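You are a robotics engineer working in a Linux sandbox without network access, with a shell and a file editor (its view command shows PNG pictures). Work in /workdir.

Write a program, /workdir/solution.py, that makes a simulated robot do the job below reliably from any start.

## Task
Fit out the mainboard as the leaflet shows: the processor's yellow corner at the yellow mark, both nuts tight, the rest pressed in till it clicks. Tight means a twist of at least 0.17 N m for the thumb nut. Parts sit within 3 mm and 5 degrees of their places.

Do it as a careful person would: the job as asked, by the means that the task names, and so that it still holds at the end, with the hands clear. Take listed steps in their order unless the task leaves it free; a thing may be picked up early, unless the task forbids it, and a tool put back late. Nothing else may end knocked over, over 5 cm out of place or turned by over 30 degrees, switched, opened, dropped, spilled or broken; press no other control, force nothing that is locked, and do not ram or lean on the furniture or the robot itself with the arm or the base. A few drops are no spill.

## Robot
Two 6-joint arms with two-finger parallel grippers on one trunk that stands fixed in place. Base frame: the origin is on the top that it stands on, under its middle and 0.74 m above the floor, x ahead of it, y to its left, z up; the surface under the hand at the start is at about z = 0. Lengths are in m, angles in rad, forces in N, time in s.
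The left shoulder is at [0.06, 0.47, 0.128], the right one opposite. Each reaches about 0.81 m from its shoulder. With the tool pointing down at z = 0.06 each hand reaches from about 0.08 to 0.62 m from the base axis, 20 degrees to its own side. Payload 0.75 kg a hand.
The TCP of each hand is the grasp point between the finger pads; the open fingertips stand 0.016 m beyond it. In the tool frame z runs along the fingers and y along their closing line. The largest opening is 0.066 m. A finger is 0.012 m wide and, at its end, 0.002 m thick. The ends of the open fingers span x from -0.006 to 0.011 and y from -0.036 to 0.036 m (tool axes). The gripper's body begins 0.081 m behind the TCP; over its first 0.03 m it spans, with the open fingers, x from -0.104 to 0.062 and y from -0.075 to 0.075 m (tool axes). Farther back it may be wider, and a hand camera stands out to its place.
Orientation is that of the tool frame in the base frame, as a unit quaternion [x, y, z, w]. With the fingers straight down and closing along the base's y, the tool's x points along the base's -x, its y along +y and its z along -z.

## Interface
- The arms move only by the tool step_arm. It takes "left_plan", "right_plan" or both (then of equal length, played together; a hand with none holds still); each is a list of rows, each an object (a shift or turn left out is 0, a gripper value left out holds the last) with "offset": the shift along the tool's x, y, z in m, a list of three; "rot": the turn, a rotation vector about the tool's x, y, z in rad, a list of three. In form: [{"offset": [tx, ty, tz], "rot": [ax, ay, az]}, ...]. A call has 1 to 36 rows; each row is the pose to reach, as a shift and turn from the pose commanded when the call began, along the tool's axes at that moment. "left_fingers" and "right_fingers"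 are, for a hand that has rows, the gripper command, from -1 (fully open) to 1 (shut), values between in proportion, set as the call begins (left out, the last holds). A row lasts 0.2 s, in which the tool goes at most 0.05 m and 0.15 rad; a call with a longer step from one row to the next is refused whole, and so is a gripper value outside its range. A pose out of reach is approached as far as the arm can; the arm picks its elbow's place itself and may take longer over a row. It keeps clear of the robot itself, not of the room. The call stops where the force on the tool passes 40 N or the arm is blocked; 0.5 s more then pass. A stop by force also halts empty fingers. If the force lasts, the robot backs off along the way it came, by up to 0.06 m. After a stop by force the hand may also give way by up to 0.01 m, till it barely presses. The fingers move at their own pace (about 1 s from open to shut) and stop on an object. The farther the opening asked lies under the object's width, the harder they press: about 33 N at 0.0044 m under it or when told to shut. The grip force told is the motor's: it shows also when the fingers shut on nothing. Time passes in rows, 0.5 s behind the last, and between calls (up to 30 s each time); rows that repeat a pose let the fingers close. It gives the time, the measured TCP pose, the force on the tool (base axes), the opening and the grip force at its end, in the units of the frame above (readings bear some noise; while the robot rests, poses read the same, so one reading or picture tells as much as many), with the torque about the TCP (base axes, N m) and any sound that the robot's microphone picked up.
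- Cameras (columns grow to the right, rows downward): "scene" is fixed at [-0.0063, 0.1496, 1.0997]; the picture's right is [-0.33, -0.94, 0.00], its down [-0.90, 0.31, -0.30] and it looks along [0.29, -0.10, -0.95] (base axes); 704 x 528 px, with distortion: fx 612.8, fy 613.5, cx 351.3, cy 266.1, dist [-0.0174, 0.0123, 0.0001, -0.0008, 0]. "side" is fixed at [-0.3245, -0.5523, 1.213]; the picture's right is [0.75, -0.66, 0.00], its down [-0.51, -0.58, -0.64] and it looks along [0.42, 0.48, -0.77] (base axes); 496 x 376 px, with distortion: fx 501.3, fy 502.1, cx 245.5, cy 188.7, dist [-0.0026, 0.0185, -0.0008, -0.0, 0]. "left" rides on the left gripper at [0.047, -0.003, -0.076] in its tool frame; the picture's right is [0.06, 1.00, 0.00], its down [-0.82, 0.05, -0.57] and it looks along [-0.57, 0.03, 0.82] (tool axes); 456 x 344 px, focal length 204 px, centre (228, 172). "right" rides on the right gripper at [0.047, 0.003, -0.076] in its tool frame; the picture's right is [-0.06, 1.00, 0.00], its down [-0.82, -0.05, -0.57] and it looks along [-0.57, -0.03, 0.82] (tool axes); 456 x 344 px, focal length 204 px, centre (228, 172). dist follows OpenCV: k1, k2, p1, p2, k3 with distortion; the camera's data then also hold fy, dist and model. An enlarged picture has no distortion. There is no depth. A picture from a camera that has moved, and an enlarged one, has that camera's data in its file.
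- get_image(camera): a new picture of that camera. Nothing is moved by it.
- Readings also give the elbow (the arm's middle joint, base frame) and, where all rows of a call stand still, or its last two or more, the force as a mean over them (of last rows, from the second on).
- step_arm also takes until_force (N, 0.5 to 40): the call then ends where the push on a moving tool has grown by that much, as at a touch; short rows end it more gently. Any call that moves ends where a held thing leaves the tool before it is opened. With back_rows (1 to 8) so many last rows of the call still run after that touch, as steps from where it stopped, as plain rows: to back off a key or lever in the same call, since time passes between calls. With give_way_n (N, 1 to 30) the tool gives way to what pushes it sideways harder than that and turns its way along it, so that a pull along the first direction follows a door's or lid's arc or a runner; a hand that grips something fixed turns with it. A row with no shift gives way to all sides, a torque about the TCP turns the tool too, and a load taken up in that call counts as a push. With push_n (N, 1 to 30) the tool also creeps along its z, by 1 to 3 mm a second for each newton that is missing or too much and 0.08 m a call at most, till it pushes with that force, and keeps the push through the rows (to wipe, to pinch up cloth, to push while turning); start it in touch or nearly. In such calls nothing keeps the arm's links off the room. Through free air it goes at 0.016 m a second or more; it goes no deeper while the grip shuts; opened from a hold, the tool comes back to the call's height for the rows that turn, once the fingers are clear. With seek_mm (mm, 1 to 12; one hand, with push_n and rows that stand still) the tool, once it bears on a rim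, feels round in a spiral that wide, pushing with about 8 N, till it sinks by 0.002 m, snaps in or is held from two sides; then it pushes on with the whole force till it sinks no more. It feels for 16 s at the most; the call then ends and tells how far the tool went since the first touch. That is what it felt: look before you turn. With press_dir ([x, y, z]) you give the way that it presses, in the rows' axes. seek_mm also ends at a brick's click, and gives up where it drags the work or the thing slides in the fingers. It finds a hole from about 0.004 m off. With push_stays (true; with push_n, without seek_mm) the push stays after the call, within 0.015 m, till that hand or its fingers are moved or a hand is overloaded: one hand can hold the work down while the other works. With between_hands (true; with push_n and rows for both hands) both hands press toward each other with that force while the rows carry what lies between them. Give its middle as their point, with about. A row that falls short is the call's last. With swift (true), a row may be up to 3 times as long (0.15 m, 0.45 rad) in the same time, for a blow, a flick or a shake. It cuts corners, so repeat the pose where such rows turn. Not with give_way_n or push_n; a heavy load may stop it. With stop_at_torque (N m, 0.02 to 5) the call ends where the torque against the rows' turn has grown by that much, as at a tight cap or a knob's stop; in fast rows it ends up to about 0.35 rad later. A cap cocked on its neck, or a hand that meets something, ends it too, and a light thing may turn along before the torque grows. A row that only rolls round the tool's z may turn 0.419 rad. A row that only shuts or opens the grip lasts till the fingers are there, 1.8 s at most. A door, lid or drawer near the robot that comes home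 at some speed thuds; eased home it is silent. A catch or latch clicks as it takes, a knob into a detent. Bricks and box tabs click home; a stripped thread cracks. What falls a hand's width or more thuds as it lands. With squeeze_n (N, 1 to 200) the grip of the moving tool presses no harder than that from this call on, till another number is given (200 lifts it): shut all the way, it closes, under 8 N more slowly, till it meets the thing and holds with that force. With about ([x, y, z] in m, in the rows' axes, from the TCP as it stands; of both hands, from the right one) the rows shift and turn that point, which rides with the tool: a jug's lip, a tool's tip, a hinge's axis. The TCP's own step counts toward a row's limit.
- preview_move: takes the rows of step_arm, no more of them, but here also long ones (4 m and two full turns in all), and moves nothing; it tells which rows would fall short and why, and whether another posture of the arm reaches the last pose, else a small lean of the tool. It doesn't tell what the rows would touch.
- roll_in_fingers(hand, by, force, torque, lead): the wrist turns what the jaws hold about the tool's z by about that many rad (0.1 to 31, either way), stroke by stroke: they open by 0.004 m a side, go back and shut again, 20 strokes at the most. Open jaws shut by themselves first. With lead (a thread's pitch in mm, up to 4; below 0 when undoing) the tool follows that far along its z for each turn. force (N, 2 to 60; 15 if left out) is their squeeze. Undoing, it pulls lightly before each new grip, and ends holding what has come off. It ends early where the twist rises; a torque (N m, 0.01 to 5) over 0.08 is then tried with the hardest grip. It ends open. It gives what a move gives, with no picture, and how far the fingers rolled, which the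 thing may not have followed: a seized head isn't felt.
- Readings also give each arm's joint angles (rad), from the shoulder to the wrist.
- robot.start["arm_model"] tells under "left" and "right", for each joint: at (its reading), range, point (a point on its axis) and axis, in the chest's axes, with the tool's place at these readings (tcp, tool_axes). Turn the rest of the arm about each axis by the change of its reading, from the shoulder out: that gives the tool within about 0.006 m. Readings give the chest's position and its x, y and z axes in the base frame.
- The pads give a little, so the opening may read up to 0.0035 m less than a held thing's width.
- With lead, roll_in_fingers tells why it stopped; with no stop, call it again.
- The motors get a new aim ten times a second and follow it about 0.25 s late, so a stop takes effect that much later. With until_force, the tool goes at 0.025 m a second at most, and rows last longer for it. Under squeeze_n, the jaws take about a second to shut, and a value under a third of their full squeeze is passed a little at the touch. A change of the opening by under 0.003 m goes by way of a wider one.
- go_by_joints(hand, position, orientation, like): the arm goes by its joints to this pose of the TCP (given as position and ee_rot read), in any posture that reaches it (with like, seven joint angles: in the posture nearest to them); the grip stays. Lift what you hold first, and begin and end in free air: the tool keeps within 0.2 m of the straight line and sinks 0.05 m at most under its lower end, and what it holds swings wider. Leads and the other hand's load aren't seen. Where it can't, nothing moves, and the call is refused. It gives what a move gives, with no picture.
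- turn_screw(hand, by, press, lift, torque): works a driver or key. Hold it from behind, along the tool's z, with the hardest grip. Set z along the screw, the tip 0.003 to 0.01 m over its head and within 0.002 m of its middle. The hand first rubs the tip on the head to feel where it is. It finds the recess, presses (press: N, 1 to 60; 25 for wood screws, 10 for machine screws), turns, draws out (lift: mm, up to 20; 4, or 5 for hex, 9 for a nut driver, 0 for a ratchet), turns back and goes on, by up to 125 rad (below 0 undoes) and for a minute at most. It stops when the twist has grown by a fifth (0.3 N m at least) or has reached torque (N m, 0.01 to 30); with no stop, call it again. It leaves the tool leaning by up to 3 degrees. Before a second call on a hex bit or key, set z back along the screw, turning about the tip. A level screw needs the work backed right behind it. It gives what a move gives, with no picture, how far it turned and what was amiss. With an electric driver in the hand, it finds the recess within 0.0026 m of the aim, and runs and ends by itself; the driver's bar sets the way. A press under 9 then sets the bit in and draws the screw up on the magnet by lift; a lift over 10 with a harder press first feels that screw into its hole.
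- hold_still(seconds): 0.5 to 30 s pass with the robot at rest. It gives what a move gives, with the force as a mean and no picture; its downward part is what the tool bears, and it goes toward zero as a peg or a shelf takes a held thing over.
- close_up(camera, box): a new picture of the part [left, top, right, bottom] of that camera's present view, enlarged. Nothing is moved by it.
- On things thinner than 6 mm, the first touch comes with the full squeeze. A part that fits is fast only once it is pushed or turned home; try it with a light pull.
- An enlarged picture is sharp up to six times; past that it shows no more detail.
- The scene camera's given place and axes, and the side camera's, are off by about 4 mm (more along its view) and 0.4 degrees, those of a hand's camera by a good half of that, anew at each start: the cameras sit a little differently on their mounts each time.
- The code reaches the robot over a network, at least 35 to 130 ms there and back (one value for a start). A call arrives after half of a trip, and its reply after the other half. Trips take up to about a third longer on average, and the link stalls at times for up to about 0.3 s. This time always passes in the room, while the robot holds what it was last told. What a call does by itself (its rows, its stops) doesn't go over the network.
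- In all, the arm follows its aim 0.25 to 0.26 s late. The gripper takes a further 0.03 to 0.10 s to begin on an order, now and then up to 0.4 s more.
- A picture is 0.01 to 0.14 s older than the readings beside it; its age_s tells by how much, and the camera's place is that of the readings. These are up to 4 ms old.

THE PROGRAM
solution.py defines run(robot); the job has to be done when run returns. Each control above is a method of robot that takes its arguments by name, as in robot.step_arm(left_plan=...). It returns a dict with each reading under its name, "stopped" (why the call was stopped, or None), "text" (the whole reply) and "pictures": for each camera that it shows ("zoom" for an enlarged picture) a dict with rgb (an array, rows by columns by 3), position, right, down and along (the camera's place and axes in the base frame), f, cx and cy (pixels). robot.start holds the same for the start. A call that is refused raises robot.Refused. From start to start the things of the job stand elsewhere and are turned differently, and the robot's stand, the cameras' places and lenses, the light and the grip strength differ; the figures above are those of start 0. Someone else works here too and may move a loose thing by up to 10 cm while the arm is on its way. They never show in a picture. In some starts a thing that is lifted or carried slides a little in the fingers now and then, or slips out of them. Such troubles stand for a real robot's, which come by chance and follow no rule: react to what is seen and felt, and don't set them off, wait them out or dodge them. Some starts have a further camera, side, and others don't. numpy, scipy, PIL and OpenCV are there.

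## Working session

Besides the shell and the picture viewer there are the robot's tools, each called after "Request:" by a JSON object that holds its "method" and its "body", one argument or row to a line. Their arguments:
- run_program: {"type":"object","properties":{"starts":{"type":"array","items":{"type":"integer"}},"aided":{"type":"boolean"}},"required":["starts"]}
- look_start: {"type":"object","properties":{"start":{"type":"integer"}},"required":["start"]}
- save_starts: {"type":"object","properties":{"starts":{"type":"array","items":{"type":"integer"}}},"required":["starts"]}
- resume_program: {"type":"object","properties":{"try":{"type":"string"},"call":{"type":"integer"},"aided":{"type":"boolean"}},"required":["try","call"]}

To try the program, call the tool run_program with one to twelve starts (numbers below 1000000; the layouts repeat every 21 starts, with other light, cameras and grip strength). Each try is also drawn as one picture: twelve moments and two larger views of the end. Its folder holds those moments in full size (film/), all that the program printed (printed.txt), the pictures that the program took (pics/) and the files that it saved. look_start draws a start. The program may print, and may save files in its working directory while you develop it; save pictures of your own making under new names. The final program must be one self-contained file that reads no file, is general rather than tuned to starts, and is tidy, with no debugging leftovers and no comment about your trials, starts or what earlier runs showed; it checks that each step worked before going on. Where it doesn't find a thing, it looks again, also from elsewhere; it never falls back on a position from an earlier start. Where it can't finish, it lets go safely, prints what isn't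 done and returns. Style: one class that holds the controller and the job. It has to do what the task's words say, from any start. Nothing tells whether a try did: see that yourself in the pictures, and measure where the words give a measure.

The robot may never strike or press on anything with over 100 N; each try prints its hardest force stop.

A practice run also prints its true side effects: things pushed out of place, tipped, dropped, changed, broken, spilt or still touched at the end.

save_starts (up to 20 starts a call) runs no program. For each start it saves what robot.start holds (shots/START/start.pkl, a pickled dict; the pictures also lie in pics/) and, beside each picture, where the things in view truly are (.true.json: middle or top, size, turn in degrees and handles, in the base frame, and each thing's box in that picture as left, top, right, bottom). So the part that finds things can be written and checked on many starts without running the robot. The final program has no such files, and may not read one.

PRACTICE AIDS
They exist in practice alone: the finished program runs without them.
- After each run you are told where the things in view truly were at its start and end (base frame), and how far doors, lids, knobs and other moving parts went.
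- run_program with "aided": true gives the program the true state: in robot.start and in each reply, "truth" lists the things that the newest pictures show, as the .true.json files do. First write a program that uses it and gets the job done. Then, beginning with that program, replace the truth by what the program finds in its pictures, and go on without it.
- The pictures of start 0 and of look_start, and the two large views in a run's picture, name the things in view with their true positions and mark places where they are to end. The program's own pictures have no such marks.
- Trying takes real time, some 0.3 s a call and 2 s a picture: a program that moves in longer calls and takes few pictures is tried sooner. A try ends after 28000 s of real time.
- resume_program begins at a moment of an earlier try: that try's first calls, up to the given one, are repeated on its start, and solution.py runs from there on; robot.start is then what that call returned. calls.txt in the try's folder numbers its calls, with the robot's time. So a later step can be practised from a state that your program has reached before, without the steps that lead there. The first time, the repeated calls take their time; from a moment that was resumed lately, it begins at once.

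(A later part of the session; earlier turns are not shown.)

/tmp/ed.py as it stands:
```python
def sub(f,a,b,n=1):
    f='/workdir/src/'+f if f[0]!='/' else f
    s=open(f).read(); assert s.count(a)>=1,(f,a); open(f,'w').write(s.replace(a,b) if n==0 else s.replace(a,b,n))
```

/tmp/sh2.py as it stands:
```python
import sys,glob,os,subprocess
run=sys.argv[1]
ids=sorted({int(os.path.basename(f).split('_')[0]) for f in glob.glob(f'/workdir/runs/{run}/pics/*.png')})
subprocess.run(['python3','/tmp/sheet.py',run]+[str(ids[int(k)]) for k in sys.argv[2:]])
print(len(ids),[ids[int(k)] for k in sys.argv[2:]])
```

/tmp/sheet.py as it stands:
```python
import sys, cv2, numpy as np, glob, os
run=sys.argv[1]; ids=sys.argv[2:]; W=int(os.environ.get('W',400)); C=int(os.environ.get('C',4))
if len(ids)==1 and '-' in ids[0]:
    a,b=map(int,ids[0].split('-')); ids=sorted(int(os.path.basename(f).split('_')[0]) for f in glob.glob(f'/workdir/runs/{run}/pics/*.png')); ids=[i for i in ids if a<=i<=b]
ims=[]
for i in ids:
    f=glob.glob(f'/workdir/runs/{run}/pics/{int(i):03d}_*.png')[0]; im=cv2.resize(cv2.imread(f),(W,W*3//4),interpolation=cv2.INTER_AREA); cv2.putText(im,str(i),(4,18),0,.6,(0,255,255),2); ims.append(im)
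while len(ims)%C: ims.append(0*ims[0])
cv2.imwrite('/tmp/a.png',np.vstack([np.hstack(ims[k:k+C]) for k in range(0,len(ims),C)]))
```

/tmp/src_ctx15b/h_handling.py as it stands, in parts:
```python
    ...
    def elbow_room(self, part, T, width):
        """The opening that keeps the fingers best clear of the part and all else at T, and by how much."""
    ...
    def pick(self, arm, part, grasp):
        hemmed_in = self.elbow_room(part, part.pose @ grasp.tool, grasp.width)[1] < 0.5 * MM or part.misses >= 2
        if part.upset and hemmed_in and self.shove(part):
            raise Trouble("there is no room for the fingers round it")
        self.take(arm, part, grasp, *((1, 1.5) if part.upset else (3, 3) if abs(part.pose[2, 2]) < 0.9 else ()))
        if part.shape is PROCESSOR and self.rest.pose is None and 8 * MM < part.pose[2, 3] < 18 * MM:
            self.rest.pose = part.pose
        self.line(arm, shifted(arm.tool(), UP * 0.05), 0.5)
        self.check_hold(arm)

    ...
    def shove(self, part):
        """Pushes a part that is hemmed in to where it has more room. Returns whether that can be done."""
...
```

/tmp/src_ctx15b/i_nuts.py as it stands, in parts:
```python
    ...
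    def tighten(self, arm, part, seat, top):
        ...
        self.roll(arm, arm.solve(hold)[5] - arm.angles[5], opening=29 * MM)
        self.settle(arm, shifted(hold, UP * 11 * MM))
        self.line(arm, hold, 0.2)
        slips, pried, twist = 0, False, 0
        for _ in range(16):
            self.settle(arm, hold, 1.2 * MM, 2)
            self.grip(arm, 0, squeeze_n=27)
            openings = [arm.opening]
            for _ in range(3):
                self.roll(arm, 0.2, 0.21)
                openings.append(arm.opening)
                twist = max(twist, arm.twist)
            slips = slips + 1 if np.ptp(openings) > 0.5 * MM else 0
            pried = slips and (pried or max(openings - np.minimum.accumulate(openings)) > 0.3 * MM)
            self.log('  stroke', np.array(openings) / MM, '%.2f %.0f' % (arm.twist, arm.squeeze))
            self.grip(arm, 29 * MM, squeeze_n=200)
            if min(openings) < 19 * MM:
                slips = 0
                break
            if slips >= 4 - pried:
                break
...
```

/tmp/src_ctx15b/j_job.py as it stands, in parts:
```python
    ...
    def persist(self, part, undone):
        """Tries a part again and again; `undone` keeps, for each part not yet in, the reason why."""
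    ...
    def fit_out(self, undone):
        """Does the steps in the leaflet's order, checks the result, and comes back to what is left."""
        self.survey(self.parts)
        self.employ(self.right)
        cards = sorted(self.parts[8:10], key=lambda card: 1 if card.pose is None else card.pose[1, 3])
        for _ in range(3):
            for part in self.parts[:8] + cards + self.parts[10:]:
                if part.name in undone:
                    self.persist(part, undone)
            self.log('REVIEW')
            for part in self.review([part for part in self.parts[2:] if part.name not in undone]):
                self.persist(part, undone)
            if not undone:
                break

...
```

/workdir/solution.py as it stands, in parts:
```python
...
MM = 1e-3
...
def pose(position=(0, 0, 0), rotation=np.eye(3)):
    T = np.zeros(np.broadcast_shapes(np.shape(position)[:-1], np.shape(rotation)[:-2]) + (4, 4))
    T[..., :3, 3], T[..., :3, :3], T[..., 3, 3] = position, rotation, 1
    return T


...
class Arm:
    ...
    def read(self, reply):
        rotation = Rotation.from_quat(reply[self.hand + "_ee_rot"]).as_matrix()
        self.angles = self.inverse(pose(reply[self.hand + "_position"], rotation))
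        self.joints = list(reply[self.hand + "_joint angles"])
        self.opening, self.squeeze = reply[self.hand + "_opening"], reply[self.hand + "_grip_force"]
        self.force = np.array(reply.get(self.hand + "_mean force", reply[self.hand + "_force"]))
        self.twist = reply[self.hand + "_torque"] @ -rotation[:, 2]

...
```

View /tmp/a.png

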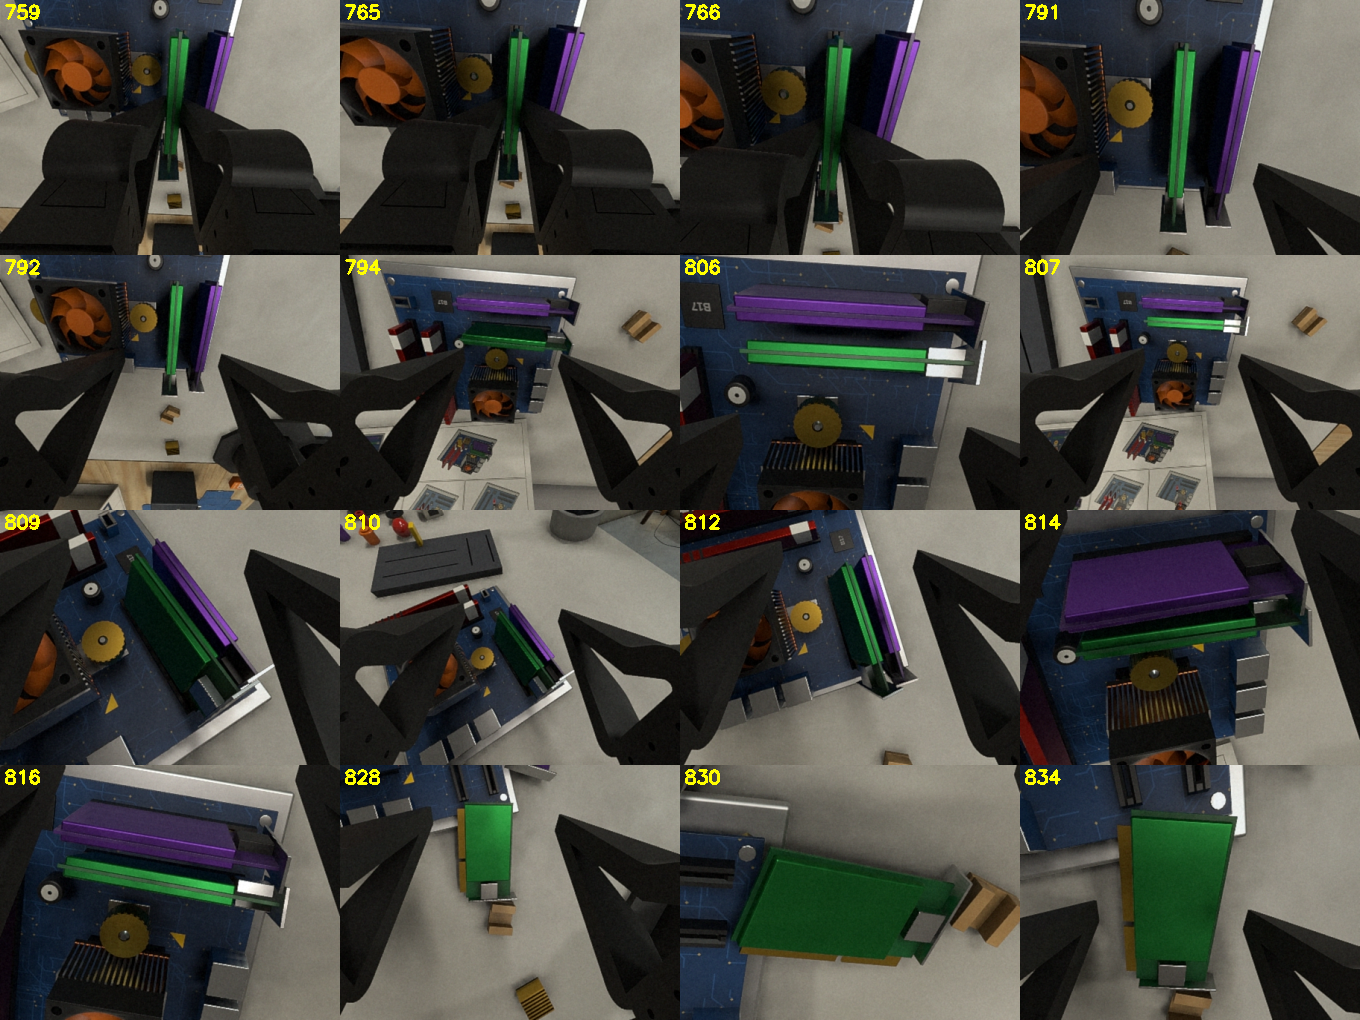

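```bash
cd /workdir; python3 - <<'E'
L=[l.split() for l in open('/workdir/runs/049_start149/calls.txt')]
k=0; out=[]
for l in L:
    if l[3] in('close_up','get_image'):
        k+=1
        if 230<float(l[1])<700: out.append('%d:%s'%(k,l[1].split('.')[0]))
print(' '.join(out))
E
W=270 C=6 python3 /tmp/sh2.py 049_start149 $(seq 46 75)
```

```text
62:236 63:245 64:257 65:259 66:276 67:284 68:293 69:294 70:313 71:313 72:317 73:317 74:344 75:344 76:349 77:349 78:377 79:377 80:382 81:382 82:409 83:410 84:414 85:414 86:435 87:435 88:440 89:440 90:457 91:457 92:461 93:461 94:489 95:490 96:494 97:494 98:522 99:522 100:527 101:527 102:572 103:581 104:587 105:588 106:603 107:603 108:607 109:607 110:634 111:634 112:639 113:639 114:665 115:665 116:670 117:670 118:695 119:695
346 [102, 104, 106, 110, 111, 112, 113, 114, 115, 116, 117, 118, 119, 122, 124, 126, 136, 138, 142, 144, 154, 156, 159, 161, 172, 173, 178, 179, 204, 205]
```

View /tmp/a.png

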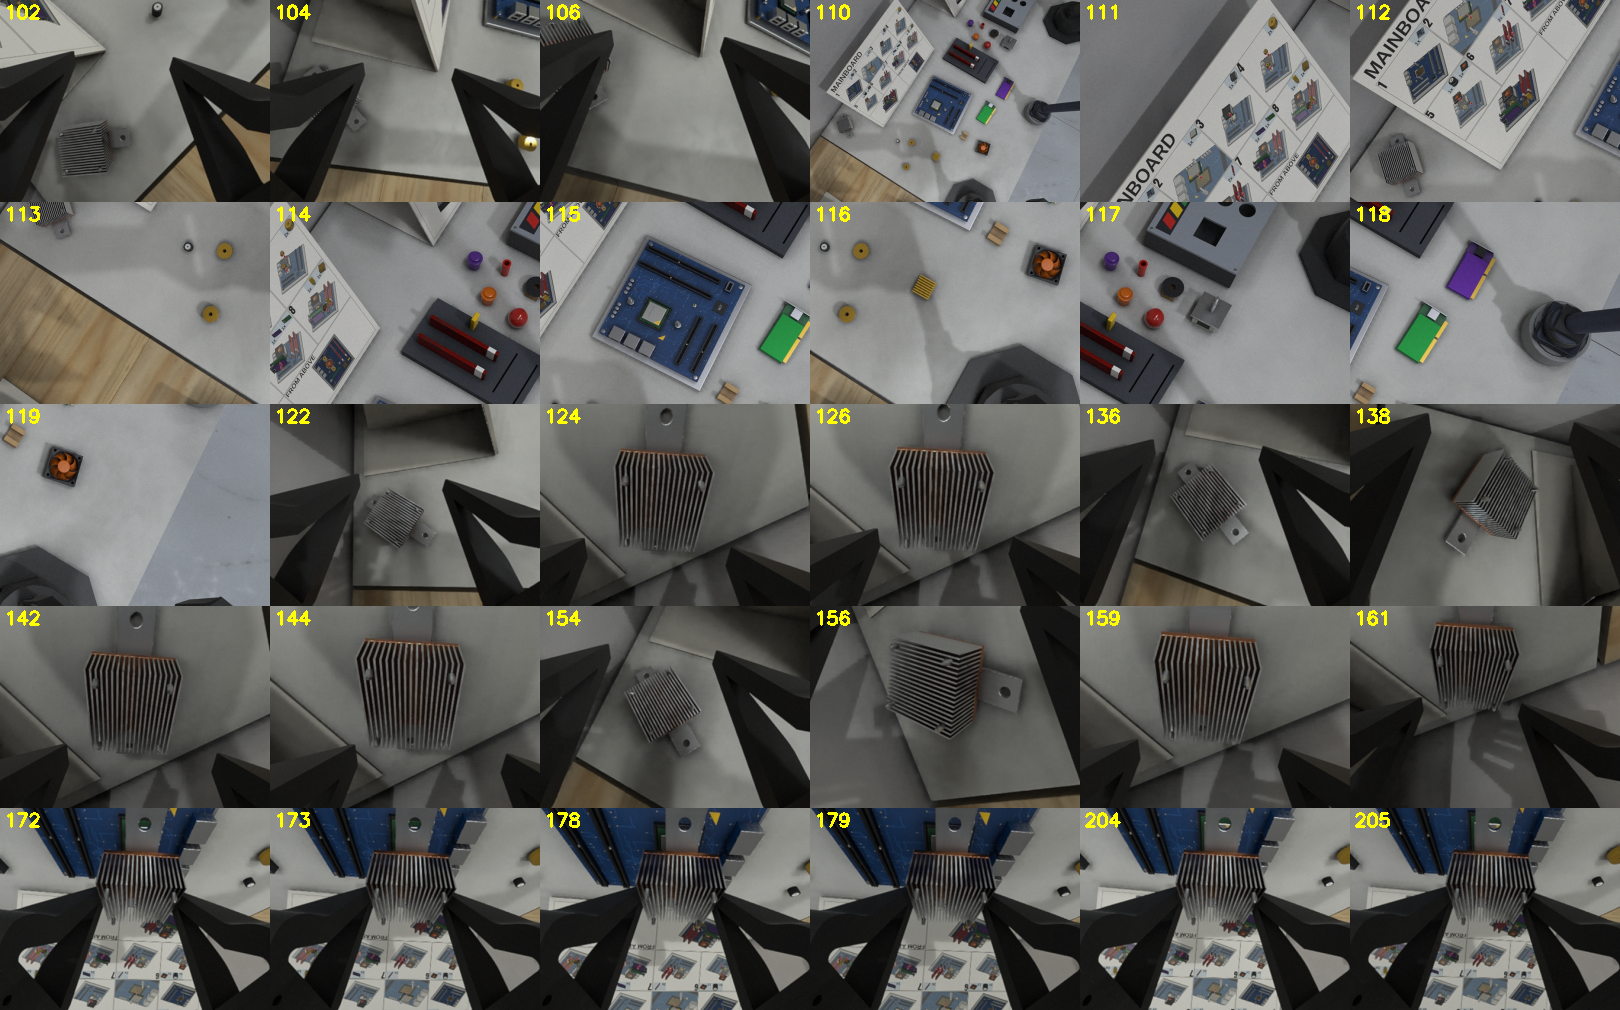

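```bash
cd /workdir; grep -n 'fast' src/i_nuts.py; python3 - <<'E'
exec(open('/tmp/ed.py').read())
sub('h_handling.py','''        hemmed_in = self.elbow_room(part, part.pose @ grasp.tool, grasp.width)[1] < 0.5 * MM or part.misses >= 2
        if part.upset and hemmed_in and self.shove(part):
''','''        """Lifts a part. One that has fallen into a tight place is first pushed clear, unless it stands in a slot."""
        standing = part.flat and part.pose[2, 2] > 0.9
        hemmed_in = not standing and self.elbow_room(part, part.pose @ grasp.tool, grasp.width)[1] < 0.5 * MM
        if part.upset and (hemmed_in or part.misses >= 2) and self.shove(part):
''')
sub('j_job.py','''        for _ in range(3):
            for part in self.parts[:8] + cards + self.parts[10:]:
                if part.name in undone:
                    self.persist(part, undone)
''','''        order = self.parts[:8] + cards + self.parts[10:]
        for _ in range(3):
            for step, part in enumerate(order):
                if part.name in undone:
                    self.persist(part, undone)
                for earlier in order[:step]:
                    if not earlier.fast and earlier.name not in undone:
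                        self.persist(earlier, undone)
''')
sub('j_job.py','''"""Does the steps in the leaflet's order, checks the result, and comes back to what is left."""''',
 '''"""Does the steps in the leaflet's order, mends what comes loose, checks the result, and does what is left."""''')
E
python3 tools/build.py src/x_dev.py; timeout 200 bash /tmp/sum.sh 5 2>&1 | tail -3; python3 tools/build.py; python3 /tmp/lint.py; awk 'length>120' solution.py | wc -l; diff /tmp/final_v3.py solution.py; cp solution.py /tmp/final_v4.py; cp -r src /tmp/src_ctx15c; grep -n -i 'self.log\|self.note\|self.keep\|self.save\|open(\|truth\|pickle' solution.py | head
```

```text
83:                part.fast = True
2134 lines
The processor is in.;The cooler is in.;The first nut is in.;The second nut is in.;The beeper is in.;The fan is in.;The first memory module is in.;The second memory module is in.;The network card is in.;The sound card is in.;The heat sink is in.;The boot stick is in.;The mainboard is fitted out.;mock 5 sim 628 s, cpu 18 s;

2060 lines
unused globals {'_', 'run'}
unused attrs set()
unknown self attrs {'BLEED', 'SWELL', 'PLAY', 'NOISE', 'LEVEL', 'DOUBT', 'STIFFNESS', 'SAG', 'CELL'}
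colours unused []
0
1543,1544c1543,1546
<         hemmed_in = self.elbow_room(part, part.pose @ grasp.tool, grasp.width)[1] < 0.5 * MM or part.misses >= 2
<         if part.upset and hemmed_in and self.shove(part):
---
>         """Lifts a part. One that has fallen into a tight place is first pushed clear, unless it stands in a slot."""
>         standing = part.flat and part.pose[2, 2] > 0.9
>         hemmed_in = not standing and self.elbow_room(part, part.pose @ grasp.tool, grasp.width)[1] < 0.5 * MM
>         if part.upset and (hemmed_in or part.misses >= 2) and self.shove(part):
2022c2024
<         """Does the steps in the leaflet's order, checks the result, and comes back to what is left."""
---
>         """Does the steps in the leaflet's order, mends what comes loose, checks the result, and does what is left."""
2025a2028
>         order = self.parts[:8] + cards + self.parts[10:]
2027c2030
<             for part in self.parts[:8] + cards + self.parts[10:]:
---
>             for step, part in enumerate(order):
2029a2033,2035
>                 for earlier in order[:step]:
>                     if not earlier.fast and earlier.name not in undone:
>                         self.persist(earlier, undone)
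```

```bash
cd /workdir; python3 - <<'E'
L=[l.split() for l in open('/workdir/runs/049_start127/calls.txt')]
k=0; out=[]
for l in L:
    if l[3] in('close_up','get_image'):
        k+=1
        if 820<float(l[1])<1200: out.append('%d:%s'%(k,l[1].split('.')[0]))
print(' '.join(out))
E
W=270 C=6 python3 /tmp/sh2.py 049_start127 $(seq 140 169)
```

```text
105:840 106:840 107:846 108:866 109:866 110:870 111:887 112:889 113:899 114:905 115:907 116:929 117:929 118:934 119:934 120:956 121:956 122:961 123:977 124:979 125:993 126:999 127:1001 128:1023 129:1023 130:1029 131:1029 132:1051 133:1051 134:1056 135:1056 136:1059 137:1069 138:1069 139:1069 140:1069 141:1069 142:1103 143:1113 144:1131 145:1133 146:1148 147:1159 148:1160 149:1182 150:1182 151:1188 152:1188
191 [703, 704, 706, 709, 714, 716, 726, 729, 731, 742, 743, 748, 749, 769, 770, 772, 774, 780, 781, 782, 783, 784, 786, 788, 790, 795, 796, 799, 800, 807]
```

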